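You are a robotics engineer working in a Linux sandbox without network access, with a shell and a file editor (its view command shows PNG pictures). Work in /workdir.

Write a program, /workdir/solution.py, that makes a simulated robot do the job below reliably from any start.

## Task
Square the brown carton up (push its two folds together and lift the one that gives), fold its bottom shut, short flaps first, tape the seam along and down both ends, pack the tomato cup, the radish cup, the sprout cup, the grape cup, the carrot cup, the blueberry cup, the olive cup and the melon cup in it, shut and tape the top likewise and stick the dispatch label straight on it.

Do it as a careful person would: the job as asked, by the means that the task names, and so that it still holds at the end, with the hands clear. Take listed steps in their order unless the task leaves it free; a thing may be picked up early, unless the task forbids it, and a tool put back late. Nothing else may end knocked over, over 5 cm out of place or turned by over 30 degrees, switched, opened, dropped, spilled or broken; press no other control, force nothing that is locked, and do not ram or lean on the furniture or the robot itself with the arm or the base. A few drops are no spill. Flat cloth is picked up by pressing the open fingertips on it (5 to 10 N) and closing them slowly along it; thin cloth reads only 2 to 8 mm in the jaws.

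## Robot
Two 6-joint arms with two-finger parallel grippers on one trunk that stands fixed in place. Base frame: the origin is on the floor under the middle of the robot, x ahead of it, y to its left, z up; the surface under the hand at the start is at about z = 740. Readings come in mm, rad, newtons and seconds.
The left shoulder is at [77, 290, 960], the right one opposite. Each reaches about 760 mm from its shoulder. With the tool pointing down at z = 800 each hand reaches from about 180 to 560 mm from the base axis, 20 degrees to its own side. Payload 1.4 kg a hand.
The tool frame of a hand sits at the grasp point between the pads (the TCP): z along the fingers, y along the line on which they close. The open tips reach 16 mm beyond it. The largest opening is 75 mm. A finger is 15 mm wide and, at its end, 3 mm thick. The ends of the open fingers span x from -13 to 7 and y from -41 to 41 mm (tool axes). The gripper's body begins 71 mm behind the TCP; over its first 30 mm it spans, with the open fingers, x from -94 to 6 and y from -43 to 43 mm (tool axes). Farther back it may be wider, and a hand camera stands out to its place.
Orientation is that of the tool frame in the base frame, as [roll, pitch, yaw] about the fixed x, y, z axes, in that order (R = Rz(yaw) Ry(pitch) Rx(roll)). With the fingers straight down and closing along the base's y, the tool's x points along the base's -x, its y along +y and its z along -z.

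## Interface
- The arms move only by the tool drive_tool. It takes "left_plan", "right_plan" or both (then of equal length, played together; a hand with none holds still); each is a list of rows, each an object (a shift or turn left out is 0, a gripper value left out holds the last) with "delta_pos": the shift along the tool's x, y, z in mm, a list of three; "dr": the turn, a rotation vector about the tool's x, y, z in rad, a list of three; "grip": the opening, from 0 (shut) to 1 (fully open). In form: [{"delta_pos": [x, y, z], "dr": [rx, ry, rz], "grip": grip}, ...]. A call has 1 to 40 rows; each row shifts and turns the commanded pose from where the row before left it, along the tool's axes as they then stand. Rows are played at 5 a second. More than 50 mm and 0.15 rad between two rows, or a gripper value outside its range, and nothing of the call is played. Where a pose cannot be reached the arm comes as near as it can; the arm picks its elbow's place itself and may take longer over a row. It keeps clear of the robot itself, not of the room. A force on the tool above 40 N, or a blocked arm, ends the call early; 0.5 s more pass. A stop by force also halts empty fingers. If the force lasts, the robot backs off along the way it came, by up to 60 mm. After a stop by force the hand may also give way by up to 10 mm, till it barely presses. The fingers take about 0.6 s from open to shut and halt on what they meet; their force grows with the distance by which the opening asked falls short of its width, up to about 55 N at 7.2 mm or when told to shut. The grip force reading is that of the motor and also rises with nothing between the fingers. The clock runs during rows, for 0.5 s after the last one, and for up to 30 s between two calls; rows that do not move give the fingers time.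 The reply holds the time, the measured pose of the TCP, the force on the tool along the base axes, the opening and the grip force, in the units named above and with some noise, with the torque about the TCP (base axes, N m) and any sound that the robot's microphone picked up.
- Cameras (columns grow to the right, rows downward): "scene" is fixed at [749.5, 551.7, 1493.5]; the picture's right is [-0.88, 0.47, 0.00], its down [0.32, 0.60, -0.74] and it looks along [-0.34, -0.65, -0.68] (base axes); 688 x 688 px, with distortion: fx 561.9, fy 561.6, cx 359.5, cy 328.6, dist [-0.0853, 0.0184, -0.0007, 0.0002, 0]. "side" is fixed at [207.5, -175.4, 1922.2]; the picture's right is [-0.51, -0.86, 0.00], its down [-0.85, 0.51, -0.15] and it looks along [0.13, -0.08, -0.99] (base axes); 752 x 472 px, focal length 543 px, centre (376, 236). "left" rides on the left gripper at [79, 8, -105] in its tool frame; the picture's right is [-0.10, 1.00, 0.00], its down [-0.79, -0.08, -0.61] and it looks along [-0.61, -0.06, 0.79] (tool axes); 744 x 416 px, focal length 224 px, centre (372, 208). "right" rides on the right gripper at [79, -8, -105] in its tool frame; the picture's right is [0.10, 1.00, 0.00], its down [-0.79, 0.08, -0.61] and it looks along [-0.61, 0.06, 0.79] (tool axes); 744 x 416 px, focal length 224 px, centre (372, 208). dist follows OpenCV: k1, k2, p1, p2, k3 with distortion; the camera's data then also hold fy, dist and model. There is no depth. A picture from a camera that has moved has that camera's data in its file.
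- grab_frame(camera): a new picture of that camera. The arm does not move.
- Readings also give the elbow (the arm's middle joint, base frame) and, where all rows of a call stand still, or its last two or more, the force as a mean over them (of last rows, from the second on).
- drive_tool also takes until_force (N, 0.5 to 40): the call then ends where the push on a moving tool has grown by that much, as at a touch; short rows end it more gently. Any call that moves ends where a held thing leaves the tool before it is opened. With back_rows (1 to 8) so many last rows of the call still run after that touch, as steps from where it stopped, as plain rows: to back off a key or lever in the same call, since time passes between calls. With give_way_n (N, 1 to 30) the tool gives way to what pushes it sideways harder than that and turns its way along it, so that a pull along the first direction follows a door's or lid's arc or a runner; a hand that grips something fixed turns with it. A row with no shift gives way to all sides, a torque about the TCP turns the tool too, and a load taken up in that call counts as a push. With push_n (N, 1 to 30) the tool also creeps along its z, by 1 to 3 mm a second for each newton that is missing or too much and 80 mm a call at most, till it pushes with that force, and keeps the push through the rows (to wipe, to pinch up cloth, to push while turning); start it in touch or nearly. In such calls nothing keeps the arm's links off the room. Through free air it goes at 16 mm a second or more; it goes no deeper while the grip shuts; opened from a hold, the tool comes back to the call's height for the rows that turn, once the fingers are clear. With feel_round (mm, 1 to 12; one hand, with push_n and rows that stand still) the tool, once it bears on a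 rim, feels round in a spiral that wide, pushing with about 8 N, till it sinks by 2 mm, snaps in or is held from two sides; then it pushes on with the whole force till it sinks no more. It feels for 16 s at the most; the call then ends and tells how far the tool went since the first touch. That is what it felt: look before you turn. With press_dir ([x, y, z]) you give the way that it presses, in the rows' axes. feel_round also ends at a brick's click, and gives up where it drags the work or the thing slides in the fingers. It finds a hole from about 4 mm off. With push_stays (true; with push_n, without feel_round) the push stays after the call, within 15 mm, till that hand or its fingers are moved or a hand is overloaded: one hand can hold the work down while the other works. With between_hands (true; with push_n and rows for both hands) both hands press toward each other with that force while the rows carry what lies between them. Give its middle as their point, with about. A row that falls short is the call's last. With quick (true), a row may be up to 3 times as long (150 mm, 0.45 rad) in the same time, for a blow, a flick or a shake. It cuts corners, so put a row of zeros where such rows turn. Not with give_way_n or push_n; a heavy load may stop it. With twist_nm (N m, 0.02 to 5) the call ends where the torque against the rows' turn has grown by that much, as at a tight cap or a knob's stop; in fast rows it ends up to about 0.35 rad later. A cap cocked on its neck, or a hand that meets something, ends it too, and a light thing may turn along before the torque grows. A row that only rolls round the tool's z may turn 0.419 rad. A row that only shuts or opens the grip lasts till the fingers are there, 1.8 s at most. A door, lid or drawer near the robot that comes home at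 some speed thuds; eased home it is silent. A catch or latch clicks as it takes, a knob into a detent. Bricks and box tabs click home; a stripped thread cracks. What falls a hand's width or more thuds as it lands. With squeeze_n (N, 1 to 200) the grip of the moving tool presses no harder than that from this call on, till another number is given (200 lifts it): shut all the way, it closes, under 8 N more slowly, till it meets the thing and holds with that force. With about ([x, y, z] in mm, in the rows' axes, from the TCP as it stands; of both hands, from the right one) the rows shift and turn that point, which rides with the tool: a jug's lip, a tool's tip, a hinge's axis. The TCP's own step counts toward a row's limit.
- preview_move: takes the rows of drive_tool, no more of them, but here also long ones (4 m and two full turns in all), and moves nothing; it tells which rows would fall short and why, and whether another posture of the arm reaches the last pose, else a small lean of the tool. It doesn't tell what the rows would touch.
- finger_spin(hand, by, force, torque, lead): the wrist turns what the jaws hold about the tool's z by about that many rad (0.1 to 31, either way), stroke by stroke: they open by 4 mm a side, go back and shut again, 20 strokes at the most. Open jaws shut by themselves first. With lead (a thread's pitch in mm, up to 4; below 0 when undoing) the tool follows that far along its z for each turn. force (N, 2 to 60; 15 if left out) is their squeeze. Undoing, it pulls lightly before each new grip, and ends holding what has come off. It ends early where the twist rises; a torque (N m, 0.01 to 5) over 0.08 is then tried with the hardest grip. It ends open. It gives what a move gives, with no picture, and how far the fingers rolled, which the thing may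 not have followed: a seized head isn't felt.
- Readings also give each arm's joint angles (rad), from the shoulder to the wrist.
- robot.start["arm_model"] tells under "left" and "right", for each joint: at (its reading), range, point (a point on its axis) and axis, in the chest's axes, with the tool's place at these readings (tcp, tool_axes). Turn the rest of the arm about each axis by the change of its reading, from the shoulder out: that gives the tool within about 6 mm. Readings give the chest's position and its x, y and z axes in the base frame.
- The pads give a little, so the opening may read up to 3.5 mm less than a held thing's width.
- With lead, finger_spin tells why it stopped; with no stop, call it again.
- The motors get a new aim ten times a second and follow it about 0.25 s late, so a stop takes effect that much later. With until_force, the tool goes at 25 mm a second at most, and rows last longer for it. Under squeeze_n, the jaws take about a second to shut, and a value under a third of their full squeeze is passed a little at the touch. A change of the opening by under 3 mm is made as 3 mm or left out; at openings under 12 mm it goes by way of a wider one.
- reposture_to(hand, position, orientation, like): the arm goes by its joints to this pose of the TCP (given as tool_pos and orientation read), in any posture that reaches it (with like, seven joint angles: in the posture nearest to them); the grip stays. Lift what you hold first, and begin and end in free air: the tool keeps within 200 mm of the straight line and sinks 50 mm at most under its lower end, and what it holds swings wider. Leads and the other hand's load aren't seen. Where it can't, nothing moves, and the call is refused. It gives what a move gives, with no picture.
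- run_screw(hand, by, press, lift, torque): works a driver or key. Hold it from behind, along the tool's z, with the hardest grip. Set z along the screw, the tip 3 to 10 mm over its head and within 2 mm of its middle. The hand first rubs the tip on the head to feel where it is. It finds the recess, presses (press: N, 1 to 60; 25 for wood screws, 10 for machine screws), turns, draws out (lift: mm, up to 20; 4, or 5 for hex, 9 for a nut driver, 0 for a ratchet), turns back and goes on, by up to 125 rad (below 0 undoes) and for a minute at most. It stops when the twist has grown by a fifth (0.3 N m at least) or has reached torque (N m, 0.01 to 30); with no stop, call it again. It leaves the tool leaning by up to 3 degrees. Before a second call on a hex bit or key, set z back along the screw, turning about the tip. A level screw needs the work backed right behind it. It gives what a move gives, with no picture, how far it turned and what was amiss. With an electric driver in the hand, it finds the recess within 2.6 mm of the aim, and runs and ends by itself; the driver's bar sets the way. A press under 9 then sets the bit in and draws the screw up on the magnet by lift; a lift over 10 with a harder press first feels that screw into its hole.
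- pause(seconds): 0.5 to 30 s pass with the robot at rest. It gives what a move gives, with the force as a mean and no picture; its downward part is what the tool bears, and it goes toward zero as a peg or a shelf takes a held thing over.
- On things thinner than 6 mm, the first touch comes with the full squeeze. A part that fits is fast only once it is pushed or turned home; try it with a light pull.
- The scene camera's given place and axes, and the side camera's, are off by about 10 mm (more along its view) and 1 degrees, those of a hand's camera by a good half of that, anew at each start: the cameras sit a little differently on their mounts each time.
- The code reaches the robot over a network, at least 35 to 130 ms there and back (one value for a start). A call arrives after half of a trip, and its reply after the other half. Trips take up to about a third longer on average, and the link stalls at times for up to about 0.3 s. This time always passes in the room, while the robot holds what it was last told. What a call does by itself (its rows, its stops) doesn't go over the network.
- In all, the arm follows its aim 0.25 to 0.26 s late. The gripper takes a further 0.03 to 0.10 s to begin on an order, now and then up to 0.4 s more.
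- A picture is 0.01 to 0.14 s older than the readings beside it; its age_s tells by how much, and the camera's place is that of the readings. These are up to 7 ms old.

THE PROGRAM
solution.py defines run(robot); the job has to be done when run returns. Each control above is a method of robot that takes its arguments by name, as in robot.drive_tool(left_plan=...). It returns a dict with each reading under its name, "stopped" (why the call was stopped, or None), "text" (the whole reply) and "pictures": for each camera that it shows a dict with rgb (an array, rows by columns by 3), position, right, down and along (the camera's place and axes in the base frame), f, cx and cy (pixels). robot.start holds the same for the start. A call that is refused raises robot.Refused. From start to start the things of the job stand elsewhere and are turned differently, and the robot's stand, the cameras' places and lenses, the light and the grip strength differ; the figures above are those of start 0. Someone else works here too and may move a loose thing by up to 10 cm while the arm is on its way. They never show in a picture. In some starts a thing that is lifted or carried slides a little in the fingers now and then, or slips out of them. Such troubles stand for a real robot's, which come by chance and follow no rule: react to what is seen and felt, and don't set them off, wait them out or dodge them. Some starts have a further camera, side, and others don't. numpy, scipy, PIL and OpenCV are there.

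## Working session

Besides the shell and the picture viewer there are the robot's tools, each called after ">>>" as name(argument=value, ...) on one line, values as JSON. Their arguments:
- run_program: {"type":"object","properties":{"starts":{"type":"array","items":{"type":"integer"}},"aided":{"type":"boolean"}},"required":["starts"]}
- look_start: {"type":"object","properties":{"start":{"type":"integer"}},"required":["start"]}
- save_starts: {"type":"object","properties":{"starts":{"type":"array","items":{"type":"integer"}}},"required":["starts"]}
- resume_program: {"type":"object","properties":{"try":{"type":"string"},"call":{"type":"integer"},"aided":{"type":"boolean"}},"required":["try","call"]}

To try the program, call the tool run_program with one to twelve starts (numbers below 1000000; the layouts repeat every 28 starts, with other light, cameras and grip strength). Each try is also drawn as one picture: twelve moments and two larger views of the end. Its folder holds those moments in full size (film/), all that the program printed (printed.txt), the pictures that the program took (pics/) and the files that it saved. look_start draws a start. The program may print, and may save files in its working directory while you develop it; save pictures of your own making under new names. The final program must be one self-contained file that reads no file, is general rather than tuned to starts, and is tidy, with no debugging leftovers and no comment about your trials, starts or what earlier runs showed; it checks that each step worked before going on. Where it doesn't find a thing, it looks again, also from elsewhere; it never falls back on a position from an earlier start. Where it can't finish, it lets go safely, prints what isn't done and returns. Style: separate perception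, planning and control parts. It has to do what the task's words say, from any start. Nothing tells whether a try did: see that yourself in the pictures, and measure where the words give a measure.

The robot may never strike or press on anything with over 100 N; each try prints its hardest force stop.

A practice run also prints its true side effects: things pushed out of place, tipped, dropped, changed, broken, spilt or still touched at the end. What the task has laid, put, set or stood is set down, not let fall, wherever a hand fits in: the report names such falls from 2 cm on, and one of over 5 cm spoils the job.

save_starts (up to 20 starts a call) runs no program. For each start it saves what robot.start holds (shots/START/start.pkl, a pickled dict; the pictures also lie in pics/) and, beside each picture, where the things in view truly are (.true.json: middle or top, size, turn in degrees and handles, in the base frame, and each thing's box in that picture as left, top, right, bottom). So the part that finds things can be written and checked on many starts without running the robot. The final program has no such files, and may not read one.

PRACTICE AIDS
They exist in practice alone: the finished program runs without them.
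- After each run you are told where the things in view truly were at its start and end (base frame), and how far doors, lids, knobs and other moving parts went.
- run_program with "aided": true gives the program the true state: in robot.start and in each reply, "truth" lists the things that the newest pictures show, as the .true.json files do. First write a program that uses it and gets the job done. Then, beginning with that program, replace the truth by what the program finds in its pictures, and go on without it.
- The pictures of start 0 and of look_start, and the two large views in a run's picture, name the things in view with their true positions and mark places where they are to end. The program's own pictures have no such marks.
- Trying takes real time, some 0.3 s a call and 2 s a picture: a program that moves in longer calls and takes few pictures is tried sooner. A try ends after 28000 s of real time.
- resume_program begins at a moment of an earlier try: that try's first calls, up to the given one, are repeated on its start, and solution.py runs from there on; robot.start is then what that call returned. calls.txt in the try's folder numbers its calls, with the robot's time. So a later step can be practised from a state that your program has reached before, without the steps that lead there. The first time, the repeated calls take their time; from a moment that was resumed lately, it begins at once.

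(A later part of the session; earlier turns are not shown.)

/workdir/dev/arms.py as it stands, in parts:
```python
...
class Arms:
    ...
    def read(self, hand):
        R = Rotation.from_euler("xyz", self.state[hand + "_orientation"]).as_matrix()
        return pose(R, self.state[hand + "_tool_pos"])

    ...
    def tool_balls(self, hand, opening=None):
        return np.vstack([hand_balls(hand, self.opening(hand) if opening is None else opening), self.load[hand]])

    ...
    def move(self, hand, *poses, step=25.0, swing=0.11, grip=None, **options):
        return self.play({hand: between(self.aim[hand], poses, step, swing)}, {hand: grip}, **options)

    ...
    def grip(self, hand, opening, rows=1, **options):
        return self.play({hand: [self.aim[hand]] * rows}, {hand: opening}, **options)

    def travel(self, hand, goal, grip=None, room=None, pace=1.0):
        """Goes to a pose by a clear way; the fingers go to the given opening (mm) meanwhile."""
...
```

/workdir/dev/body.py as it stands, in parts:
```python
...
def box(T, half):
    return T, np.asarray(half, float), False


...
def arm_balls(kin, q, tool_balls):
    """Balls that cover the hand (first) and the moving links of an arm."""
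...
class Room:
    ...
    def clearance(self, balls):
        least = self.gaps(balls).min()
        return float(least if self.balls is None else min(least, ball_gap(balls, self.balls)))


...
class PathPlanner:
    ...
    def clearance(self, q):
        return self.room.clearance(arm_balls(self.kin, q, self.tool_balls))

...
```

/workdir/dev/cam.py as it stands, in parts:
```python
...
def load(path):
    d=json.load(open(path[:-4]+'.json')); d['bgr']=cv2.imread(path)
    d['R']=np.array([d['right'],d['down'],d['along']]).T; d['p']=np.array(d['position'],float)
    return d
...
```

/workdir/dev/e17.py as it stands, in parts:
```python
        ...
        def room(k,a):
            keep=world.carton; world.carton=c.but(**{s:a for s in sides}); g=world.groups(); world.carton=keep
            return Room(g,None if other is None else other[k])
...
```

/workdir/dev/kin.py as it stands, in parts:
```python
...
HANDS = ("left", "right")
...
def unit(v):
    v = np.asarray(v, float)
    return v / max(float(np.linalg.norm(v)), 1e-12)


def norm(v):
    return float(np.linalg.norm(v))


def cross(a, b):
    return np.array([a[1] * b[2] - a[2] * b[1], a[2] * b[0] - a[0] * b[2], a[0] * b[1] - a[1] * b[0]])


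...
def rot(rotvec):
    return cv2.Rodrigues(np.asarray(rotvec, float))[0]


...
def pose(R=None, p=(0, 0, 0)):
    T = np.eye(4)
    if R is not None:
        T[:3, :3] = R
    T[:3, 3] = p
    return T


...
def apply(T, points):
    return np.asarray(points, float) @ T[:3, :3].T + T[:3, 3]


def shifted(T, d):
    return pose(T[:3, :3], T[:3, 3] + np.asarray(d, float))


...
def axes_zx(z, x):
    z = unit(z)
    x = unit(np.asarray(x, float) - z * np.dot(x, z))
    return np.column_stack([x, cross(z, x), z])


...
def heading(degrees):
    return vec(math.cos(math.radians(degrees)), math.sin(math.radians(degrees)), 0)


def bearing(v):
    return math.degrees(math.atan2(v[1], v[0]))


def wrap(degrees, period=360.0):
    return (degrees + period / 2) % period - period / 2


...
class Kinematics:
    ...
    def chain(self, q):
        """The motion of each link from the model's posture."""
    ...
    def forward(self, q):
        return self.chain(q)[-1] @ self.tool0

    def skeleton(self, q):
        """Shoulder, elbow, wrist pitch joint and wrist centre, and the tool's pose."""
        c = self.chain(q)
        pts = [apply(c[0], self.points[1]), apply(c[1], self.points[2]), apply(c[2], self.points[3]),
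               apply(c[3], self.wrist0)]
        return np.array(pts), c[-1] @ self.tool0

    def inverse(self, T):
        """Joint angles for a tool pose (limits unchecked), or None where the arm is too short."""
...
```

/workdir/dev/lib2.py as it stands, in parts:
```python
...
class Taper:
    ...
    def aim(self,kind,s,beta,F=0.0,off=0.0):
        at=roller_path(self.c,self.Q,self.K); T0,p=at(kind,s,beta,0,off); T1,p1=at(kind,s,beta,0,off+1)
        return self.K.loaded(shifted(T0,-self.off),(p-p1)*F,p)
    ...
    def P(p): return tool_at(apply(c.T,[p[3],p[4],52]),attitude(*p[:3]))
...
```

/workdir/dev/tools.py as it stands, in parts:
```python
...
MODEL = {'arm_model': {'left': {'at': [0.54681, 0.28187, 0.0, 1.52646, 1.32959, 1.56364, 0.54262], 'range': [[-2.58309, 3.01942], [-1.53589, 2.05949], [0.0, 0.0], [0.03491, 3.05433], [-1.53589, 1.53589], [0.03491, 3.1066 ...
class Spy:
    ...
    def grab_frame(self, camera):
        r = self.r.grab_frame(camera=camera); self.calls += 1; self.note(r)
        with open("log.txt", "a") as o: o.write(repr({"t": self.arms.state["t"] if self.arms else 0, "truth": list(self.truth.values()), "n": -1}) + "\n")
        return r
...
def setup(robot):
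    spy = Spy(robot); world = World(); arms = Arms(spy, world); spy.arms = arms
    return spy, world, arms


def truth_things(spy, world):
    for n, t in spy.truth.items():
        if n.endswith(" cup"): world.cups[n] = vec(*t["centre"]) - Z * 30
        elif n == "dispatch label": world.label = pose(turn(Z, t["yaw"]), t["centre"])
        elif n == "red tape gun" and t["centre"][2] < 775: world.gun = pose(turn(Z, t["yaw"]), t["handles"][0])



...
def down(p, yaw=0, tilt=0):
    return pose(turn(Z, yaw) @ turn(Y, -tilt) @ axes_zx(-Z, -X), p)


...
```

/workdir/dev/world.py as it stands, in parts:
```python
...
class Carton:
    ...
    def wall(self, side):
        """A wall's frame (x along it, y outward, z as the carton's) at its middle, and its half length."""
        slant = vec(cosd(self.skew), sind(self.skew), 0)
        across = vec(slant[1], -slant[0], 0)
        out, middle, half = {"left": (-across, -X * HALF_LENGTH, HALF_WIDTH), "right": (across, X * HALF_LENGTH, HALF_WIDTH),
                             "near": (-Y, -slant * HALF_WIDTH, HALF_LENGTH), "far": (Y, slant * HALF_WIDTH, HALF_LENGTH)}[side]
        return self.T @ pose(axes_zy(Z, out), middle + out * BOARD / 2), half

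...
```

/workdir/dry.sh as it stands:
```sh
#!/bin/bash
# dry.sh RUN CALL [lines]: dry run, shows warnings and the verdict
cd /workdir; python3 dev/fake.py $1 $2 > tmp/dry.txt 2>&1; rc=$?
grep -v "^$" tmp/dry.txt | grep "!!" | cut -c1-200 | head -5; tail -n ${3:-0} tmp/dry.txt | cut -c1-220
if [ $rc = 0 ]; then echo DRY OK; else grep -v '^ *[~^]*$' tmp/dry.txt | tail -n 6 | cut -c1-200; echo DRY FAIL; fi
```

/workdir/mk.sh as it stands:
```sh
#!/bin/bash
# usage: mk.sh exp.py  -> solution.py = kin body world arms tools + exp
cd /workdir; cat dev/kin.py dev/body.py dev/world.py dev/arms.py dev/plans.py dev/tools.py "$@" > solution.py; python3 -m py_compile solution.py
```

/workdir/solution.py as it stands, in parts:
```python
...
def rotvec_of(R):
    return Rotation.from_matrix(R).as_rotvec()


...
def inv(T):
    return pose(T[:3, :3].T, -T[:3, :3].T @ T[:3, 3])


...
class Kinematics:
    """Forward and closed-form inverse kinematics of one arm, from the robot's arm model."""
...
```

View /workdir/tmp/m.png

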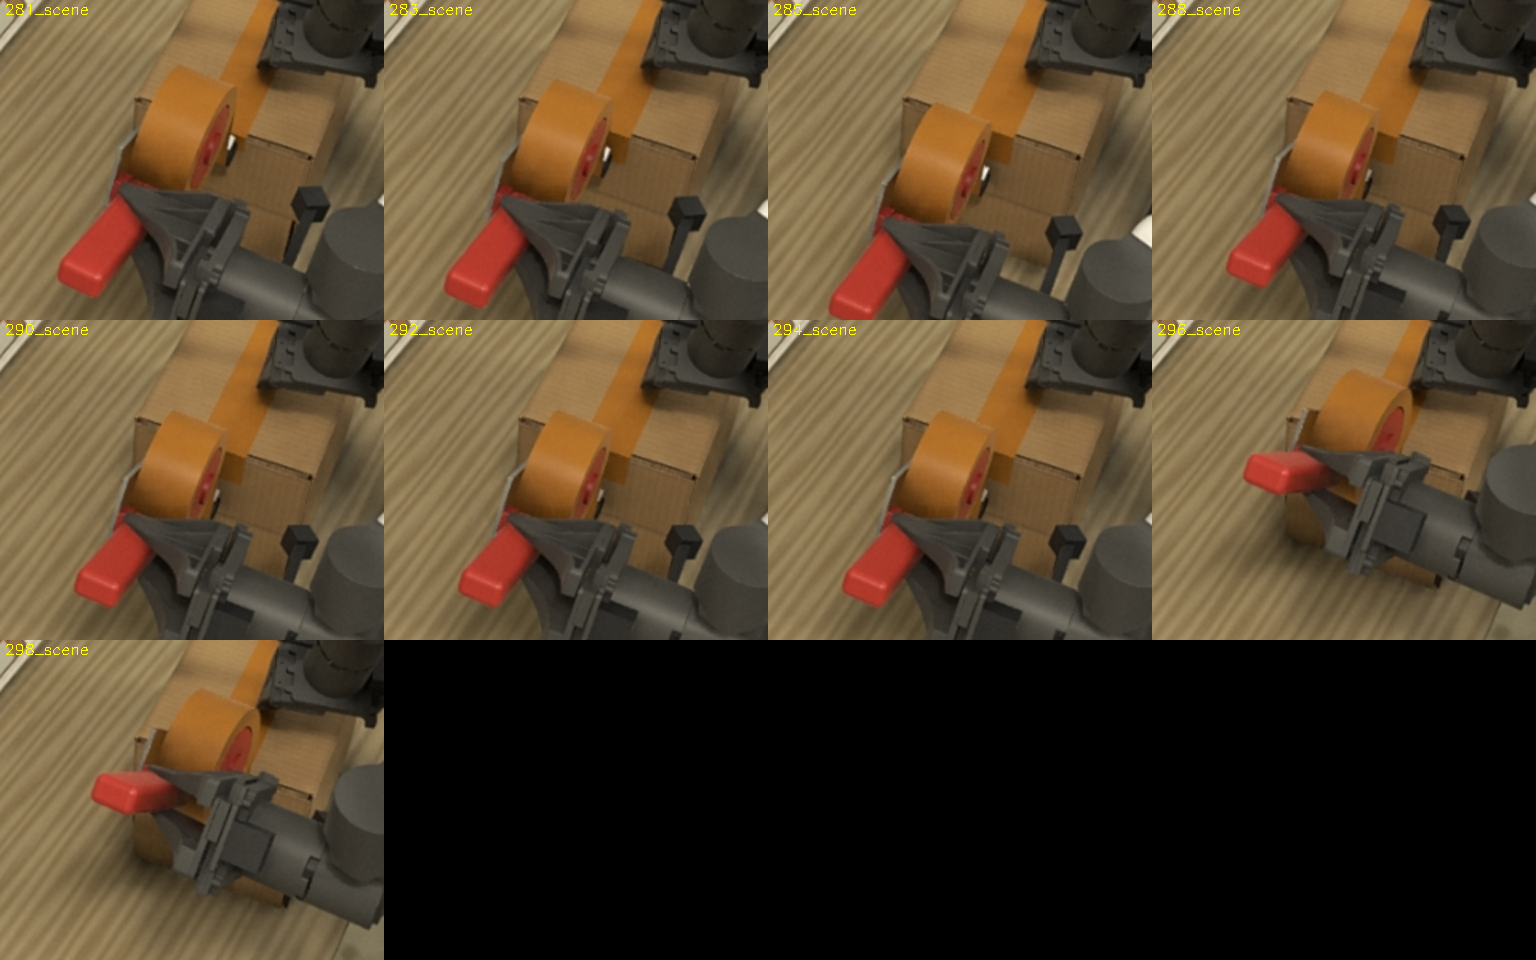

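```bash
cd /workdir
ls shots/11/pics; python3 -c "
import json
d=json.load(open('shots/11/pics/000_left.true.json'))
for t in (d if isinstance(d,list) else d.get('things',d)): print(t)
print(open('shots/11/pics/000_left.json').read())
" | cut -c1-330; cat dev/cam.py
```

```text
000_left.json
000_left.png
000_left.true.json
000_right.json
000_right.png
000_right.true.json
000_scene.json
000_scene.png
000_scene.true.json
000_side.json
000_side.png
000_side.true.json
{'name': 'brown carton', 'centre': [435.0, 65.0, 742.0], 'size': [250.0, 96.0, 4.0], 'yaw': -90.0, 'tilt': 0, 'foot_top_z': [740.0, 743.0], 'box': [160, 214, 249, 229]}
{'name': 'tomato cup', 'centre': [408.0, 251.0, 770.0], 'size': [54.0, 54.0, 60.0], 'yaw': 72.0, 'tilt': 0, 'foot_top_z': [740.0, 800.0], 'box': [244, 213, 281, 247]}
{'name': 'brown carton inside', 'top': [393.0, 65.0, 828.0], 'size': [238.0, 158.0], 'yaw': -90.0}
{'name': 'radish cup', 'centre': [323.0, -532.0, 770.0], 'size': [54.0, 54.0, 60.0], 'yaw': 174.0, 'tilt': 0, 'foot_top_z': [740.0, 800.0]}
{'name': 'sprout cup', 'centre': [404.0, 373.0, 770.0], 'size': [54.0, 54.0, 60.0], 'yaw': 97.0, 'tilt': 0, 'foot_top_z': [740.0, 800.0], 'box': [317, 207, 340, 245]}
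{'name': 'grape cup', 'centre': [504.0, 273.0, 770.0], 'size': [54.0, 54.0, 60.0], 'yaw': 157.0, 'tilt': 0, 'foot_top_z': [740.0, 800.0]}
{'name': 'carrot cup', 'centre': [660.0, 352.0, 770.0], 'size': [54.0, 54.0, 60.0], 'yaw': 110.0, 'tilt': 0, 'foot_top_z': [740.0, 800.0], 'box': [330, 294, 353, 316]}
{'name': 'blueberry cup', 'centre': [569.0, 384.0, 770.0], 'size': [54.0, 54.0, 60.0], 'yaw': 164.0, 'tilt': 0, 'foot_top_z': [740.0, 800.0], 'box': [335, 264, 360, 298]}
{'name': 'olive cup', 'centre': [620.0, 210.0, 770.0], 'size': [54.0, 54.0, 60.0], 'yaw': -94.0, 'tilt': 0, 'foot_top_z': [740.0, 800.0]}
{'name': 'melon cup', 'centre': [778.0, 278.0, 770.0], 'size': [54.0, 54.0, 60.0], 'yaw': -145.0, 'tilt': 0, 'foot_top_z': [740.0, 800.0]}
{'name': 'dispatch label', 'centre': [510.0, -475.0, 815.0], 'size': [76.0, 114.0, 0.0], 'yaw': -90.0, 'tilt': 0, 'foot_top_z': [814.0, 816.0], 'box': [0, 288, 30, 306]}
{'name': 'brown carton back bottom flap', 'centre': [344.0, -105.0, 752.0], 'handles': [[309.0, -145.0, 752.0]], 'moves': 'turns', 'axis': [0.0, -1.0, 0.0], 'pivot': [387.0, -105.0, 752.0], 'now': 0.0, 'shut_open': [90.0, 0.0], 'box': [23, 187, 161, 231]}
{'name': 'brown carton front bottom flap', 'centre': [344.0, 65.0, 742.0], 'handles': [[309.0, 106.0, 742.0]], 'moves': 'turns', 'axis': [0.0, 1.0, 0.0], 'pivot': [387.0, 65.0, 742.0], 'now': 0.0, 'shut_open': [90.0, 0.0], 'box': [101, 176, 238, 221]}
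{'name': 'brown carton left bottom flap', 'centre': [348.0, 105.0, 749.0], 'handles': [[313.0, 78.0, 750.0]], 'moves': 'turns', 'axis': [0.0, -1.0, 0.03], 'pivot': [391.0, 105.0, 749.0], 'now': 0.0, 'shut_open': [90.0, 0.0], 'box': [133, 179, 238, 225]}
{'name': 'brown carton back wall', 'centre': [435.0, -105.0, 752.0], 'moves': 'turns', 'axis': [-1.0, 0.0, 0.0], 'pivot': [435.0, -230.0, 750.0], 'now': 178.0, 'shut_open': [90.0, 0.0], 'box': [62, 222, 190, 261]}
{'name': 'brown carton left wall', 'centre': [435.0, 105.0, 749.0], 'moves': 'turns', 'axis': [-1.0, 0.0, 0.0], 'pivot': [435.0, 20.0, 750.0], 'now': 2.0, 'shut_open': [90.0, 0.0], 'box': [163, 216, 252, 254]}
{"position": [144.1, 509.9, 1077.9], "right": [0.0937, 0.9956, 0.0083], "down": [0.79, -0.0794, 0.6079], "along": [0.6059, -0.0504, -0.7939], "f": 223.8, "cx": 372.0, "cy": 208.0, "age_s": 0.017}
import json,cv2,numpy as np
def load(path):
    d=json.load(open(path[:-4]+'.json')); d['bgr']=cv2.imread(path)
    d['R']=np.array([d['right'],d['down'],d['along']]).T; d['p']=np.array(d['position'],float)
    return d
def project(d,P):
    c=(np.asarray(P,float)-d['p'])@d['R']; x=c[...,0]/c[...,2]; y=c[...,1]/c[...,2]
    if 'dist' in d:
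        k1,k2,p1,p2,k3=d['dist'][:5]; r=x*x+y*y; s=1+k1*r+k2*r*r+k3*r**3
        x,y=x*s+2*p1*x*y+p2*(r+2*x*x),y*s+p1*(r+2*y*y)+2*p2*x*y
    return np.stack([x*d['f']+d['cx'],y*d.get('fy',d['f'])+d['cy']],-1)
def rect(d,o,ex,ey,xr,yr,s=3):
    xs=np.arange(xr[0],xr[1],1/s); ys=np.arange(yr[1],yr[0],-1/s)
    P=np.asarray(o,float)+xs[None,:,None]*np.asarray(ex,float)+ys[:,None,None]*np.asarray(ey,float)
    uv=project(d,P).astype(np.float32)-0.5
    im=cv2.remap(d['bgr'],uv[...,0],uv[...,1],cv2.INTER_CUBIC)
    for x in range(int(np.ceil(xr[0]/20))*20,xr[1],20):
        u=int((x-xr[0])*s); im[::4,u]=(255,255,0); cv2.putText(im,str(x),(u+2,12),0,.4,(0,255,255),1)
    for y in range(int(np.ceil(yr[0]/20))*20,yr[1],20):
        v=min(int((yr[1]-y)*s),im.shape[0]-1); im[v,::4]=(255,255,0); cv2.putText(im,str(y),(2,v-2),0,.4,(0,255,255),1)
    return im
```

```bash
cd /workdir && cat > dev/e29.py <<'E'

def run(robot):
    spy,world,arms=setup(robot); spy.verbose=False
    spy.grab_frame('scene'); truth_things(spy,world)
    world.leaflet=[box(pose(None,[900,0,860]),[200,900,120])]
    rng=np.random.default_rng(1); held={}; data=[]
    for h in HANDS:
        base=arms.kin[h].base
        n=min(world.cups,key=lambda n:abs(norm((world.cups[n]-base)[:2])-330)+(300 if (world.cups[n][1]>0)!=(h=='left') else 0)); p=world.cups.pop(n); yaw=bearing(p-base); held[h]=n
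        arms.travel(h,down(p+Z*130,yaw),grip=75); arms.move(h,down(p+Z*42,yaw),step=15); arms.grip(h,0,2,squeeze_n=25)
        arms.move(h,down(p+Z*200,yaw)); arms.load[h]=np.array([[0,0,12,42.]])
    for k in range(60):
        for h in HANDS:
            K=arms.kin[h]; room=arms.room(h); s=1 if h=='left' else -1
            while True:
                q=K.low+0.25+(K.high-K.low-0.5)*rng.random(6); T=K.forward(q); p=T[:3,3]; r=K.inverse(T)
                if r is None or norm(r-q)>0.01: continue
                if 200<p[0]<620 and -30<p[1]*s<520 and 830<p[2]<1150 and T[2,2]<0.25 and room.clearance(arm_balls(K,q,arms.tool_balls(h)))>60 and norm((apply(T,K.wrist_in_tool)-K.base)[:2])>150: break
            try: arms.travel(h,T)
            except Trouble as e: print(k,h,e)
            spy.grab_frame(h); t=spy.fresh.get(held[h])
            data.append(dict(h=h,t=t,s={a:v for a,v in arms.state.items() if a.startswith(h)},aim=arms.aim[h],truth=list(spy.fresh.values())))
    pickle.dump((data,{k:v for k,v in spy.start.items() if k!='pictures'}),open('cal.pkl','wb')); print(sum(d['t'] is not None for d in data))
E
./mk.sh dev/lib2.py dev/e29.py && time ./dry.sh start 11 2; ./dry.sh start 0 2; ./dry.sh start 5 2
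```

```text
120
DRY OK
120
DRY OK
120
DRY OK
real	0m3.998s
user	0m4.095s
sys	0m0.052s
```

>>> run_program(starts=[11,0,5], aided=true)

```text
start 11: the program ran to its end; ended at 506 s after 249 calls; force stops 1, the hardest at 42 N; side effects: tomato cup is still touched; picture: runs/068_start11/film.png
truly, at the start (base frame, mm): brown carton middle [435.0, 65.0, 742.0], turned -90.0 degrees; tomato cup middle [408.0, 251.0, 770.0], turned 72.0 degrees; brown carton inside top [393.0, 65.0, 828.0], turned -90.0 degrees; radish cup middle [323.0, -532.0, 770.0], turned 174.0 degrees; sprout cup middle [404.0, 373.0, 770.0], turned 97.0 degrees; grape cup middle [504.0, 273.0, 770.0], turned 157.0 degrees; carrot cup middle [660.0, 352.0, 770.0], turned 110.0 degrees; blueberry cup middle [569.0, 384.0, 770.0], turned 164.0 degrees; olive cup middle [620.0, 210.0, 770.0], turned -94.0 degrees; melon cup middle [778.0, 278.0, 770.0], turned -145.0 degrees; dispatch label middle [510.0, -475.0, 815.0], turned -90.0 degrees; brown carton back bottom flap middle [344.0, -105.0, 752.0], turned to 0.0 degrees (shut 90.0, open 0.0); brown carton front bottom flap middle [344.0, 65.0, 742.0], turned to 0.0 degrees (shut 90.0, open 0.0); brown carton left bottom flap middle [348.0, 105.0, 749.0], turned to 0.0 degrees (shut 90.0, open 0.0); brown carton back wall middle [435.0, -105.0, 752.0], turned to 178.0 degrees (shut 90.0, open 0.0); brown carton left wall middle [435.0, 105.0, 749.0], turned to 2.0 degrees (shut 90.0, open 0.0)
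truly, at the end (base frame, mm): brown carton middle [435.0, 65.0, 742.0], turned -90.0 degrees; tomato cup middle [310.0, 206.0, 1106.0], turned -54.0 degrees; brown carton inside top [393.0, 65.0, 828.0], turned -90.0 degrees; radish cup middle [333.0, -455.0, 764.0], turned -179.0 degrees; sprout cup middle [404.0, 373.0, 770.0], turned 97.0 degrees; grape cup middle [504.0, 273.0, 770.0], turned 157.0 degrees; carrot cup middle [660.0, 352.0, 770.0], turned 110.0 degrees; blueberry cup middle [569.0, 384.0, 770.0], turned 164.0 degrees; olive cup middle [620.0, 210.0, 770.0], turned -94.0 degrees; melon cup middle [778.0, 278.0, 770.0], turned -145.0 degrees; dispatch label middle [510.0, -475.0, 815.0], turned -90.0 degrees; red tape gun middle [454.0, -341.0, 769.0], turned 10.0 degrees; brown carton left bottom flap middle [348.0, 105.0, 749.0], turned to 0.0 degrees (shut 90.0, open 0.0); label feeder middle [536.0, -475.0, 777.0], turned -90.0 degrees; brown carton front bottom flap middle [344.0, 65.0, 742.0], turned to 0.0 degrees (shut 90.0, open 0.0); brown carton left wall middle [435.0, 105.0, 749.0], turned to 2.0 degrees (shut 90.0, open 0.0)
truly, parts that move: brown carton back bottom flap turns from 90 (shut) to 0 (open) degrees: 0 at the start, 0 to 0 on the way, 0 at the end; brown carton front bottom flap turns from 90 (shut) to 0 (open) degrees: 0 at the start, 0 to 0 on the way, 0 at the end; brown carton left bottom flap turns from 90 (shut) to 0 (open) degrees: 0 at the start, 0 to 0 on the way, 0 at the end; brown carton back wall turns from 90 (shut) to 0 (open) degrees: 178 at the start, 178 to 178 on the way, 178 at the end; brown carton left wall turns from 90 (shut) to 0 (open) degrees: 2 at the start, 2 to 2 on the way, 2 at the end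; brown carton left top flap turns from 90 (shut) to 0 (open) degrees: 0 at the start, 0 to 0 on the way, 0 at the end; brown carton front top flap turns from 90 (shut) to 0 (open) degrees: 0 at the start, 0 to 0 on the way, 0 at the end; brown carton right top flap turns from 90 (shut) to 0 (open) degrees: -0 at the start, -0 to -0 on the way, -0 at the end
  7  14.6 run:1114         R[ 328 -532  810] e[ 5  0 28] a2 F[0 1 2] o75.1 stopped in row 6 (right hand): the force on the tool passed its limit 
120

start 0: the program ran to its end; ended at 494 s after 249 calls; force stops 0; side effects: radish cup is still touched; sprout cup is still touched; picture: runs/068_start0/film.png
truly, at the start (base frame, mm): brown carton middle [383.0, -72.0, 742.0], turned -83.0 degrees; tomato cup middle [296.0, 189.0, 770.0], turned -66.0 degrees; brown carton inside top [341.0, -78.0, 828.0], turned -83.0 degrees; radish cup middle [264.0, -635.0, 770.0], turned -117.0 degrees; sprout cup middle [413.0, 146.0, 770.0], turned 91.0 degrees; grape cup middle [600.0, 62.0, 770.0], turned -28.0 degrees; carrot cup middle [525.0, 180.0, 770.0], turned 127.0 degrees; blueberry cup middle [469.0, 275.0, 770.0], turned 0.0 degrees; olive cup middle [655.0, 269.0, 770.0], turned -64.0 degrees; melon cup middle [579.0, -77.0, 770.0], turned 51.0 degrees; dispatch label middle [388.0, -591.0, 815.0], turned -86.0 degrees; brown carton back bottom flap middle [314.0, -252.0, 752.0], turned to 0.0 degrees (shut 90.0, open 0.0); brown carton back wall middle [405.0, -241.0, 752.0], turned to 178.0 degrees (shut 90.0, open 0.0); brown carton front bottom flap middle [292.0, -84.0, 742.0], turned to 0.0 degrees (shut 90.0, open 0.0); brown carton back top flap middle [495.0, -229.0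, 752.0], turned to 0.0 degrees (shut 90.0, open 0.0); brown carton left bottom flap middle [291.0, -44.0, 749.0], turned to 0.0 degrees (shut 90.0, open 0.0)
truly, at the end (base frame, mm): brown carton middle [383.0, -72.0, 742.0], turned -83.0 degrees; tomato cup middle [296.0, 189.0, 770.0], turned -66.0 degrees; brown carton inside top [341.0, -78.0, 828.0], turned -83.0 degrees; radish cup middle [546.0, -285.0, 1134.0], turned 12.0 degrees; sprout cup middle [302.0, 201.0, 1108.0], turned -3.0 degrees; grape cup middle [600.0, 62.0, 770.0], turned -28.0 degrees; carrot cup middle [525.0, 180.0, 770.0], turned 127.0 degrees; blueberry cup middle [469.0, 275.0, 770.0], turned 0.0 degrees; olive cup middle [655.0, 269.0, 770.0], turned -64.0 degrees; melon cup middle [579.0, -77.0, 770.0], turned 51.0 degrees; dispatch label middle [388.0, -591.0, 815.0], turned -86.0 degrees; brown carton back top flap middle [495.0, -229.0, 752.0], turned to 0.0 degrees (shut 90.0, open 0.0); red tape gun middle [404.0, -441.0, 769.0], turned 10.0 degrees; brown carton back wall middle [405.0, -241.0, 752.0], turned to 178.0 degrees (shut 90.0, open 0.0); leaflet middle [774.0, -119.0, 873.0], turned -90.0 degrees; brown carton left bottom flap middle [291.0, -44.0, 749.0], turned to 0.0 degrees (shut 90.0, open 0.0)
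truly, parts that move: brown carton back bottom flap turns from 90 (shut) to 0 (open) degrees: 0 at the start, 0 to 0 on the way, 0 at the end; brown carton back wall turns from 90 (shut) to 0 (open) degrees: 178 at the start, 178 to 178 on the way, 178 at the end; brown carton front bottom flap turns from 90 (shut) to 0 (open) degrees: 0 at the start, 0 to 0 on the way, 0 at the end; brown carton back top flap turns from 90 (shut) to 0 (open) degrees: 0 at the start, 0 to 0 on the way, 0 at the end; brown carton left bottom flap turns from 90 (shut) to 0 (open) degrees: 0 at the start, 0 to 0 on the way, 0 at the end; brown carton left top flap turns from 90 (shut) to 0 (open) degrees: 0 at the start, 0 to 0 on the way, 0 at the end; brown carton left wall turns from 90 (shut) to 0 (open) degrees: 2 at the start, 2 to 2 on the way, 2 at the end; brown carton front top flap turns from 90 (shut) to 0 (open) degrees: 0 at the start, 0 to 0 on the way, 0 at the end
120

start 5: the program ran to its end; ended at 491 s after 249 calls; force stops 0; side effects: radish cup is still touched; sprout cup is still touched; picture: runs/068_start5/film.png
truly, at the start (base frame, mm): brown carton middle [366.0, 56.0, 742.0], turned -105.0 degrees; tomato cup middle [211.0, 199.0, 770.0], turned -89.0 degrees; brown carton inside top [326.0, 67.0, 828.0], turned -105.0 degrees; radish cup middle [240.0, -665.0, 770.0], turned -138.0 degrees; sprout cup middle [317.0, 260.0, 770.0], turned 127.0 degrees; grape cup middle [232.0, 356.0, 770.0], turned 128.0 degrees; carrot cup middle [565.0, -40.0, 770.0], turned -180.0 degrees; blueberry cup middle [604.0, 282.0, 770.0], turned 138.0 degrees; olive cup middle [500.0, 235.0, 770.0], turned 29.0 degrees; melon cup middle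 [632.0, 164.0, 770.0], turned 107.0 degrees; dispatch label middle [388.0, -623.0, 815.0], turned -72.0 degrees; brown carton back wall middle [322.0, -108.0, 752.0], turned to 178.0 degrees (shut 90.0, open 0.0); brown carton right wall middle [311.0, -147.0, 745.0], turned to 2.0 degrees (shut 90.0, open 0.0); brown carton back bottom flap middle [234.0, -84.0, 752.0], turned to 0.0 degrees (shut 90.0, open 0.0); brown carton back top flap middle [410.0, -131.0, 752.0], turned to 0.0 degrees (shut 90.0, open 0.0); brown carton right bottom flap middle [227.0, -124.0, 745.0], turned to -0.0 degrees (shut 90.0, open 0.0)
truly, at the end (base frame, mm): tomato cup middle [211.0, 199.0, 770.0], turned -89.0 degrees; brown carton inside top [326.0, 67.0, 828.0], turned -105.0 degrees; radish cup middle [545.0, -299.0, 1135.0], turned -153.0 degrees; sprout cup middle [309.0, 198.0, 1116.0], turned 42.0 degrees; grape cup middle [232.0, 356.0, 770.0], turned 128.0 degrees; carrot cup middle [565.0, -40.0, 770.0], turned -180.0 degrees; blueberry cup middle [604.0, 282.0, 770.0], turned 138.0 degrees; olive cup middle [500.0, 235.0, 770.0], turned 29.0 degrees; melon cup middle [632.0, 164.0, 770.0], turned 107.0 degrees; dispatch label middle [388.0, -623.0, 815.0], turned -72.0 degrees; brown carton left bottom flap middle [292.0, 118.0, 749.0], turned to 0.0 degrees (shut 90.0, open 0.0); brown carton left wall middle [377.0, 95.0, 749.0], turned to 2.0 degrees (shut 90.0, open 0.0); brown carton front bottom flap middle [278.0, 80.0, 742.0], turned to 0.0 degrees (shut 90.0, open 0.0); leaflet middle [711.0, -162.0, 873.0], turned -92.0 degrees; brown carton left top flap middle [461.0, 72.0, 749.0], turned to 0.0 degrees (shut 90.0, open 0.0); red tape gun middle [354.0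, -441.0, 769.0], turned 10.0 degrees
truly, parts that move: brown carton back wall turns from 90 (shut) to 0 (open) degrees: 178 at the start, 178 to 178 on the way, 178 at the end; brown carton right wall turns from 90 (shut) to 0 (open) degrees: 2 at the start, 2 to 2 on the way, 2 at the end; brown carton back bottom flap turns from 90 (shut) to 0 (open) degrees: 0 at the start, 0 to 0 on the way, 0 at the end; brown carton back top flap turns from 90 (shut) to 0 (open) degrees: 0 at the start, 0 to 0 on the way, 0 at the end; brown carton right bottom flap turns from 90 (shut) to 0 (open) degrees: -0 at the start, -0 to -0 on the way, -0 at the end; brown carton left bottom flap turns from 90 (shut) to 0 (open) degrees: 0 at the start, 0 to 0 on the way, 0 at the end; brown carton left wall turns from 90 (shut) to 0 (open) degrees: 2 at the start, 2 to 2 on the way, 2 at the end; brown carton front bottom flap turns from 90 (shut) to 0 (open) degrees: 0 at the start, 0 to 0 on the way, 0 at the end
120
```

```bash
cd /workdir && cat > tmp/c1.py <<'E'
exec(open('solution.py').read().split('def run(robot)')[0])
from scipy.optimize import least_squares
np.set_printoptions(precision=2,suppress=True,linewidth=200)
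def load(s,h):
    data,st=pickle.load(open(f'runs/068_start{s}/cal.pkl','rb')); K=Kinematics(st,h)
    D=[d for d in data if d['h']==h]
    q=np.array([np.array(d['s'][h+'_joint angles'])[Kinematics.USED] for d in D])
    T=np.array([pose(Rotation.from_euler('xyz',d['s'][h+'_orientation']).as_matrix(),d['s'][h+'_tool_pos']) for d in D])
    return K,D,q,T,st
if __name__=='__main__':
  for s in (11,0,5):
    for h in HANDS:
        K,D,q,T,st=load(s,h)
        E=np.array([inv(K.forward(a))@t for a,t in zip(q,T)])
        dq=np.array([K.inverse(t)-a for a,t in zip(q,T)])
        print(s,h,'fk-read pos',E[:,:3,3].mean(0),E[:,:3,3].std(0),'rot',np.degrees([rotvec_of(e[:3,:3]) for e in E]).std(0),'dq',np.degrees(dq.std(0)))
        C=np.array([d['t']['centre'] for d in D]); loc=np.array([apply(inv(t),c) for t,c in zip(T,C)])
        print('   cup in read tool',loc.mean(0),loc.std(0))
        print('   aim-read dq',np.degrees(np.array([K.inverse(d['aim'])-K.inverse(t) for d,t in zip(D,T)]).mean(0)),np.degrees(np.array([K.inverse(d['aim'])-K.inverse(t) for d,t in zip(D,T)]).std(0)))
E
python3 tmp/c1.py
```

```text
11 left fk-read pos [-0.07 -0.09  0.16] [0.27 0.34 0.25] rot [0.06 0.05 0.06] dq [0.06 0.06 0.09 0.12 0.07 0.1 ]
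   cup in read tool [ 5.47  2.2  16.99] [ 8.78 10.42  5.48]
   aim-read dq [-0.07 -0.46 -0.5   0.84  0.06 -0.05] [0.24 0.43 0.47 0.64 0.53 0.5 ]
11 right fk-read pos [0.05 0.04 0.02] [0.28 0.29 0.19] rot [0.06 0.05 0.06] dq [0.05 0.06 0.08 0.1  0.07 0.07]
   cup in read tool [ 98.7  -64.89 -18.79] [214.64 203.46 172.03]
   aim-read dq [-0.01 -0.37  0.25 -0.86 -0.02  0.07] [0.31 0.41 0.4  0.83 0.64 0.66]
0 left fk-read pos [-0.01  0.01 -0.02] [0.27 0.27 0.21] rot [0.06 0.05 0.05] dq [0.05 0.05 0.06 0.09 0.07 0.07]
   cup in read tool [ 1.32 -1.19 13.17] [1.59 2.02 0.88]
   aim-read dq [ 0.07 -0.12 -0.02 -0.18  0.1   0.08] [0.14 0.26 0.3  0.58 0.54 0.44]
0 right fk-read pos [-0.06  0.02 -0.  ] [0.29 0.26 0.2 ] rot [0.05 0.04 0.07] dq [0.04 0.06 0.08 0.11 0.04 0.07]
   cup in read tool [-1.89 -3.65 13.18] [3.8  4.82 7.38]
   aim-read dq [ 0.13 -0.01 -0.01 -0.28 -0.01  0.13] [0.13 0.21 0.21 0.62 0.48 0.49]
5 left fk-read pos [ 0.02  0.01 -0.06] [0.31 0.3  0.23] rot [0.06 0.05 0.05] dq [0.04 0.06 0.07 0.1  0.06 0.08]
   cup in read tool [ 4.5   4.34 19.12] [5.48 7.1  6.56]
   aim-read dq [ 0.01 -0.05 -0.14 -0.07 -0.05 -0.03] [0.14 0.22 0.31 0.63 0.51 0.48]
5 right fk-read pos [-0.16 -0.08 -0.11] [0.24 0.32 0.26] rot [0.06 0.06 0.06] dq [0.05 0.07 0.08 0.12 0.06 0.09]
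   cup in read tool [13.65  1.09 11.14] [6.58 6.3  5.05]
   aim-read dq [ 0.17 -0.02 -0.04 -0.32  0.08  0.31] [0.21 0.36 0.44 0.7  0.55 0.52]
```

```bash
cd /workdir && cat > tmp/c2.py <<'E'
import sys; sys.path.insert(0,'tmp')
from c1 import *
MASS=[(1,0.5,1.5),(2,0.5,1.0),(3,0.6,0.5),(5,None,1.0)]
def grav(K,q):
    c=K.chain(q); pts,T=K.skeleton(q)
    ms=[(1,(pts[0]+pts[1])/2,1.4),(2,(pts[1]+pts[2])/2,1.0),(3,(pts[2]+pts[3])/2,0.45),(4,pts[3],0.4),(5,apply(T,[-38,0,-95]),0.8)]
    tau=np.zeros(6)
    for k in range(6):
        ax=c[k][:3,:3]@K.axes[k]; p=apply(c[k],K.points[k])
        tau[k]=sum(ax@cross(x-p,-Z*9.81*m) for j,x,m in ms if j>=k)/1000
    return tau
if __name__=='__main__':
 for s,h in ((11,'left'),(0,'left'),(0,'right'),(5,'left'),(5,'right')):
    K,D,q,T,st=load(s,h); q=np.array([K.inverse(t) for t in T]); C=np.array([d['t']['centre'] for d in D]); tilt=np.array([d['t']['tilt'] for d in D]); yaw=np.array([d['t']['yaw'] for d in D])
    G=np.array([grav(K,a) for a in q]); dirn=np.sign(np.diff(q,axis=0,prepend=q[:1]))
    def model(p):
        dq=np.radians(p[6:12]+p[12:18]*G+p[18:24]*np.tanh(G/0.05)+p[30:36]*dirn)
        B=pose(rot(np.radians(p[27:30])),p[24:27])
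        M=pose(rot(np.radians(p[3:6]))@axes_zx(-Z,heading(p[36])),p[:3])
        return np.array([B@K.forward(a+d)@M for a,d in zip(q,dq)])
    def res(x,free,p0):
        p=p0.copy(); p[free]=x; P=model(p); w=np.hypot(P[:,0,0],P[:,1,0])
        return np.r_[(P[:,:3,3]-C).ravel(),wrap(np.degrees(np.arctan2(P[:,1,0],P[:,0,0]))-yaw)*w,(np.degrees(np.arccos(P[:,2,2]))-tilt),p[6:36]*0.02]
    p0=np.zeros(37); p0[36]=min(range(0,360,20),key=lambda a:np.abs(res(np.array([a]),[36],p0)).sum())
    base=[0,1,2,3,4,36]
    for name,free in (('none',base),('offs',base+list(range(6,11))),('+flex',base+list(range(6,11))+[13,14,15,16,17]),('+play',base+list(range(6,11))+[13,14,15,16,17,20,21,22,23]),('+dir',base+list(range(6,11))+[13,14,15,16,17,20,21,22,23]+list(range(30,36))),('+base',base+list(range(6,11))+[13,14,15,16,17,20,21,22,23]+list(range(24,29)))):
        r=least_squares(res,p0[free],args=(free,p0),loss='soft_l1'); p=p0.copy(); p[free]=r.x; n=len(q)
        print(s,h,name,'rms %.2f %.2f %.2f'%(r.fun[:3*n].std(),r.fun[3*n:4*n].std(),r.fun[4*n:5*n].std()),*([p[:3],'off',p[6:11],'flex',p[13:18],'play',p[20:24]] if name in('+play',) else [p[30:36]] if name=='+dir' else [p[24:29]] if name=='+base' else [p[6:11]]))
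E
python3 tmp/c2.py
```

```text
11 left none rms 8.48 1.89 2.41 [0. 0. 0. 0. 0.]
11 left offs rms 5.82 0.48 1.53 [-0.75  2.4  -2.3   4.07 -1.21]
11 left +flex rms 5.12 0.51 1.67 [-0.48  4.84 -5.12  3.51 -1.27]
11 left +play rms 5.07 0.53 1.67 [ 1.63  2.23 12.8 ] off [-0.39  4.46 -2.4   3.21 -1.28] flex [-0.2   0.34  1.11 -1.34 22.72] play [-2.4  -0.39  1.03 -1.51]
11 left +dir rms 4.44 0.72 1.64 [-0.71  0.03  0.06  0.01 -0.4  -0.26]
11 left +base rms 1.40 0.37 1.51 [28.41  0.39 -4.25  0.08 -0.62]
0 left none rms 1.49 0.44 0.57 [0. 0. 0. 0. 0.]
0 left offs rms 0.98 0.42 0.50 [0.09 0.05 0.21 0.2  0.44]
0 left +flex rms 0.87 0.36 0.49 [ 0.09 -0.14 -0.17 -0.    0.43]
0 left +play rms 0.86 0.35 0.49 [-0.02 -1.76 13.35] off [ 0.08 -0.17 -0.06 -0.04  0.43] flex [ 0.01  0.06  0.31  0.19 -7.27] play [-0.06  0.05  0.15  0.69]
0 left +dir rms 0.77 0.34 0.48 [-0.09 -0.05  0.02  0.07 -0.1   0.08]
0 left +base rms 0.58 0.30 0.33 [18.25  1.3  -1.53  0.05 -0.97]
0 right none rms 5.53 1.10 1.91 [0. 0. 0. 0. 0.]
0 right offs rms 1.91 0.41 0.61 [1.94 0.27 0.01 0.61 3.  ]
0 right +flex rms 1.72 0.44 0.61 [ 1.93  0.36 -0.84  0.36  2.97]
0 right +play rms 1.71 0.45 0.61 [-3.85 -3.03 10.82] off [ 1.94  0.38 -0.36  0.3   2.97] flex [-0.03  0.1   0.35  0.09  4.78] play [-0.36  0.19  0.17  0.17]
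0 right +dir rms 1.51 0.47 0.61 [-0.2  -0.    0.02 -0.02 -0.12  0.08]
0 right +base rms 0.58 0.22 0.28 [33.27 -3.19 -6.78 -0.33 -1.75]
5 left none rms 6.21 1.42 1.51 [0. 0. 0. 0. 0.]
5 left offs rms 3.80 0.46 0.45 [ 1.19  1.61 -1.41  2.29  2.29]
5 left +flex rms 3.56 0.46 0.53 [ 1.29  2.4  -2.73  1.9   2.58]
5 left +play rms 3.55 0.46 0.53 [ 0.64  3.33 15.67] off [ 1.28  2.31 -1.4   1.75  2.58] flex [-0.09  0.17  0.65 -0.14 18.18] play [-1.25  0.17  0.36 -1.48]
5 left +dir rms 2.98 0.57 0.53 [-0.48 -0.01  0.05  0.03 -0.17 -0.07]
5 left +base rms 0.61 0.28 0.34 [23.88 -7.8  -2.3  -0.14 -0.78]
5 right none rms 6.02 2.12 3.10 [0. 0. 0. 0. 0.]
5 right offs rms 4.40 1.57 1.28 [-0.07 -2.09  2.37 -3.41  0.06]
5 right +flex rms 3.88 1.48 1.58 [-0.1  -4.59  3.42 -2.99  0.1 ]
5 right +play rms 3.86 1.49 1.56 [16.05  1.41 15.66] off [-0.05 -4.46  1.68 -3.07  0.18] flex [  0.23  -0.15   0.11   3.96 -12.15] play [ 1.69  0.33 -0.44  0.16]
5 right +dir rms 3.61 1.54 1.48 [ 0.34 -0.05 -0.16  0.29  0.28  0.  ]
5 right +base rms 1.42 1.54 1.22 [ 0.76 -0.71 -1.09 -0.01 -0.9 ]
```

```bash
cd /workdir && cat > tmp/c3.py <<'E'
import sys; sys.path.insert(0,'tmp')
from c2 import *
import copy
names=dict(cup=[0,1,2,3,4,36],off=list(range(6,11)),flex=[13,14,15,16],play=[21,22,23],shift=[24,25,26],tilt=[27,28],dir=list(range(30,36)),link=[37,38,39,40])
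def fit(s,h,keys):
    K,D,q,T,st=load(s,h); q=np.array([K.inverse(t) for t in T]); C=np.array([d['t']['centre'] for d in D]); tilt=np.array([d['t']['tilt'] for d in D]); yaw=np.array([d['t']['yaw'] for d in D])
    G=np.array([grav(K,a) for a in q]); dirn=np.sign(np.diff(q,axis=0,prepend=q[:1])); sk=[K.skeleton(a)[0] for a in q]
    links=np.array([[unit(k[0]-K.base-Z*(k[0]-K.base)[2]),unit(k[1]-k[0]),unit(k[2]-k[1]),unit(k[3]-k[2])] for k in sk])
    def model(p):
        dq=np.radians(p[6:12]+p[12:18]*G+p[18:24]*np.tanh(G/0.05)+p[30:36]*dirn)
        R=rot(np.radians(p[27:30])); B=pose(R,p[24:27]+K.base-R@K.base)
        M=pose(rot(np.radians(p[3:6]))@axes_zx(-Z,heading(p[36])),p[:3])
        return np.array([shifted(B@K.forward(a+d)@M,p[37:41]@l) for a,d,l in zip(q,dq,links)])
    def res(x,free,p0):
        p=p0.copy(); p[free]=x; P=model(p); w=np.hypot(P[:,0,0],P[:,1,0])
        return np.r_[(P[:,:3,3]-C).ravel(),wrap(np.degrees(np.arctan2(P[:,1,0],P[:,0,0]))-yaw)*w,(np.degrees(np.arccos(P[:,2,2]))-tilt),p[6:36]*0.02]
    p0=np.zeros(41); p0[36]=min(range(0,360,20),key=lambda a:np.abs(res(np.array([a]),[36],p0)).sum())
    free=sum((names[k] for k in ['cup']+keys),[])
    r=least_squares(res,p0[free],args=(free,p0),loss='soft_l1'); p=p0.copy(); p[free]=r.x; n=len(q)
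    print(s,h,'rms %.2f %.2f %.2f'%(r.fun[:3*n].std(),r.fun[3*n:4*n].std(),r.fun[4*n:5*n].std()),p[:3],*['%s%s'%(k,p[names[k]]) for k in keys])
    return r.fun[:3*n].reshape(-1,3)
if __name__=='__main__':
 for keys in (['off','shift'],['off','shift','tilt'],['off','shift','flex'],['off','shift','flex','play'],['off','shift','link']):
  for s,h in ((11,'left'),(0,'left'),(0,'right'),(5,'left'),(5,'right')): fit(s,h,keys)
  print()
E
python3 tmp/c3.py
```

```text
11 left rms 1.51 0.37 1.50 [0.77 2.32 8.13] off[-0.42  0.13 -0.14  4.81 -0.9 ] shift[17.72 -0.84 -3.99]
0 left rms 0.87 0.42 0.50 [-0.11 -1.73 12.31] off[ 0.16 -0.2   0.28  0.29  0.45] shift[ 1.18  0.42 -1.38]
0 right rms 1.39 0.40 0.61 [-3.98 -3.02  9.33] off[ 1.56 -0.35 -0.06  1.15  3.  ] shift[ 2.95  2.68 -3.62]
5 left rms 0.81 0.37 0.45 [ 0.1   3.54 12.22] off[ 0.91  0.05 -0.11  2.78  2.62] shift[10.33 -5.33 -3.06]
5 right rms 1.57 1.55 1.24 [15.99  1.48 19.03] off[-0.08 -0.24 -0.1  -3.25 -0.02] shift[-14.65  -0.46  -0.48]

11 left rms 1.47 0.37 1.50 [0.73 2.33 8.09] off[-0.41  0.47 -0.09  4.78 -0.91] shift[18.28 -0.69 -4.32] tilt[ 0.12 -0.44]
0 left rms 0.72 0.40 0.37 [-0.04 -1.84 12.35] off[0.13 0.41 0.36 0.28 0.46] shift[ 2.09  0.54 -1.57] tilt[ 0.09 -0.74]
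0 right rms 0.71 0.26 0.32 [-4.2  -3.04  9.35] off[1.54 1.07 0.11 1.12 2.9 ] shift[ 4.71  2.14 -4.41] tilt[-0.37 -1.59]
5 left rms 0.73 0.31 0.40 [-0.03  3.53 12.15] off[ 0.91  0.58 -0.08  2.81  2.67] shift[11.02 -5.5  -3.19] tilt[-0.12 -0.58]
5 right rms 1.49 1.57 1.22 [15.97  1.62 19.03] off[-0.08  0.41 -0.03 -3.3  -0.02] shift[-13.84  -0.54  -1.12] tilt[-0.04 -0.78]

11 left rms 1.46 0.36 1.52 [0.83 2.26 8.9 ] off[-0.41 -0.06 -0.41  4.54 -0.85] shift[17.54 -0.9  -2.71] flex[0.01 0.07 0.34 1.03]
0 left rms 0.81 0.36 0.49 [-0.08 -1.7  13.01] off[ 0.16 -0.39  0.14  0.04  0.45] shift[ 1.1   0.43 -0.19] flex[0.02 0.05 0.3  0.72]
0 right rms 1.36 0.39 0.60 [-4.01 -3.04  9.79] off[ 1.56 -0.57 -0.13  0.89  3.03] shift[ 2.97  2.72 -2.96] flex[0.02 0.03 0.31 0.37]
5 left rms 0.77 0.36 0.42 [ 0.11  3.57 12.87] off[ 0.91 -0.28 -0.08  2.53  2.63] shift[10.38 -5.38 -2.43] flex[0.03 0.02 0.29 0.6 ]
5 right rms 1.55 1.53 1.23 [15.95  1.52 19.81] off[-0.08 -0.49 -0.14 -3.65 -0.  ] shift[-14.78  -0.48   0.68] flex[0.02 0.04 0.43 0.5 ]

11 left rms 1.45 0.36 1.52 [0.82 2.25 8.92] off[-0.42 -0.04 -0.41  4.49 -0.85] shift[17.53 -0.94 -2.61] flex[0.01 0.07 0.29 0.95] play[ 0.09  0.04 -0.01]
0 left rms 0.80 0.34 0.49 [-0.09 -1.73 13.1 ] off[ 0.16 -0.4   0.18 -0.03  0.45] shift[1.1  0.42 0.04] flex[0.02 0.04 0.29 0.26] play[0.06 0.16 0.28]
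0 right rms 1.35 0.39 0.60 [-3.99 -3.04  9.79] off[ 1.56 -0.52 -0.1   0.84  3.03] shift[ 2.98  2.72 -2.74] flex[0.02 0.03 0.21 0.37] play[ 0.13 -0.    0.12]
5 left rms 0.76 0.35 0.42 [ 0.03  3.53 12.88] off[ 0.91 -0.28 -0.05  2.4   2.63] shift[10.36 -5.34 -2.39] flex[0.03 0.01 0.26 0.3 ] play[ 0.17  0.11 -0.23]
5 right rms 1.53 1.53 1.23 [15.93  1.53 19.82] off[-0.08 -0.53 -0.01 -3.72 -0.01] shift[-14.75  -0.49   0.64] flex[ 0.02  0.02  0.37 -0.29] play[0.13 0.26 0.01]

11 left rms 1.49 0.37 1.50 [0.62 2.37 8.08] off[-0.4   0.18 -0.2   4.82 -0.88] shift[17.86 -0.83 -4.34] link[ 0.56  0.09 -1.21  0.22]
0 left rms 0.84 0.42 0.50 [-0.16 -1.67 12.37] off[ 0.17 -0.16  0.28  0.24  0.45] shift[ 1.1   0.44 -2.04] link[ 0.79  0.59 -0.89 -0.22]
0 right rms 1.38 0.41 0.60 [-4.01 -2.99  9.39] off[ 1.57 -0.3  -0.09  1.12  3.03] shift[ 3.01  2.6  -4.27] link[ 0.03  0.63 -0.34 -0.09]
5 left rms 0.79 0.38 0.45 [ 0.04  3.58 12.37] off[ 0.9   0.12 -0.17  2.74  2.63] shift[10.34 -5.38 -3.92] link[ 0.45  0.51 -0.74 -0.44]
5 right rms 1.53 1.55 1.24 [15.99  1.53 19.  ] off[-0.05 -0.12 -0.18 -3.36 -0.  ] shift[-14.31  -0.66  -1.24] link[-0.49  0.74 -0.6   0.03]
```

```bash
cd /workdir
python3 - <<'E'
import cv2,numpy as np
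ims=[]
for s in range(0,20):
    im=cv2.imread(f'shots/{s}/pics/000_scene.png'); h,w=im.shape[:2]; k=380/max(h,w); im=cv2.resize(im,None,fx=k,fy=k,interpolation=cv2.INTER_AREA)
    o=np.zeros((380,380,3),np.uint8); o[:im.shape[0],:im.shape[1]]=im; cv2.putText(o,f'{s} {w}x{h}',(4,14),0,.5,(0,255,255),1); ims.append(o)
cv2.imwrite('tmp/m.png',np.vstack([np.hstack(ims[k:k+5]) for k in range(0,20,5)]))
E
```

```text
(no output)
```

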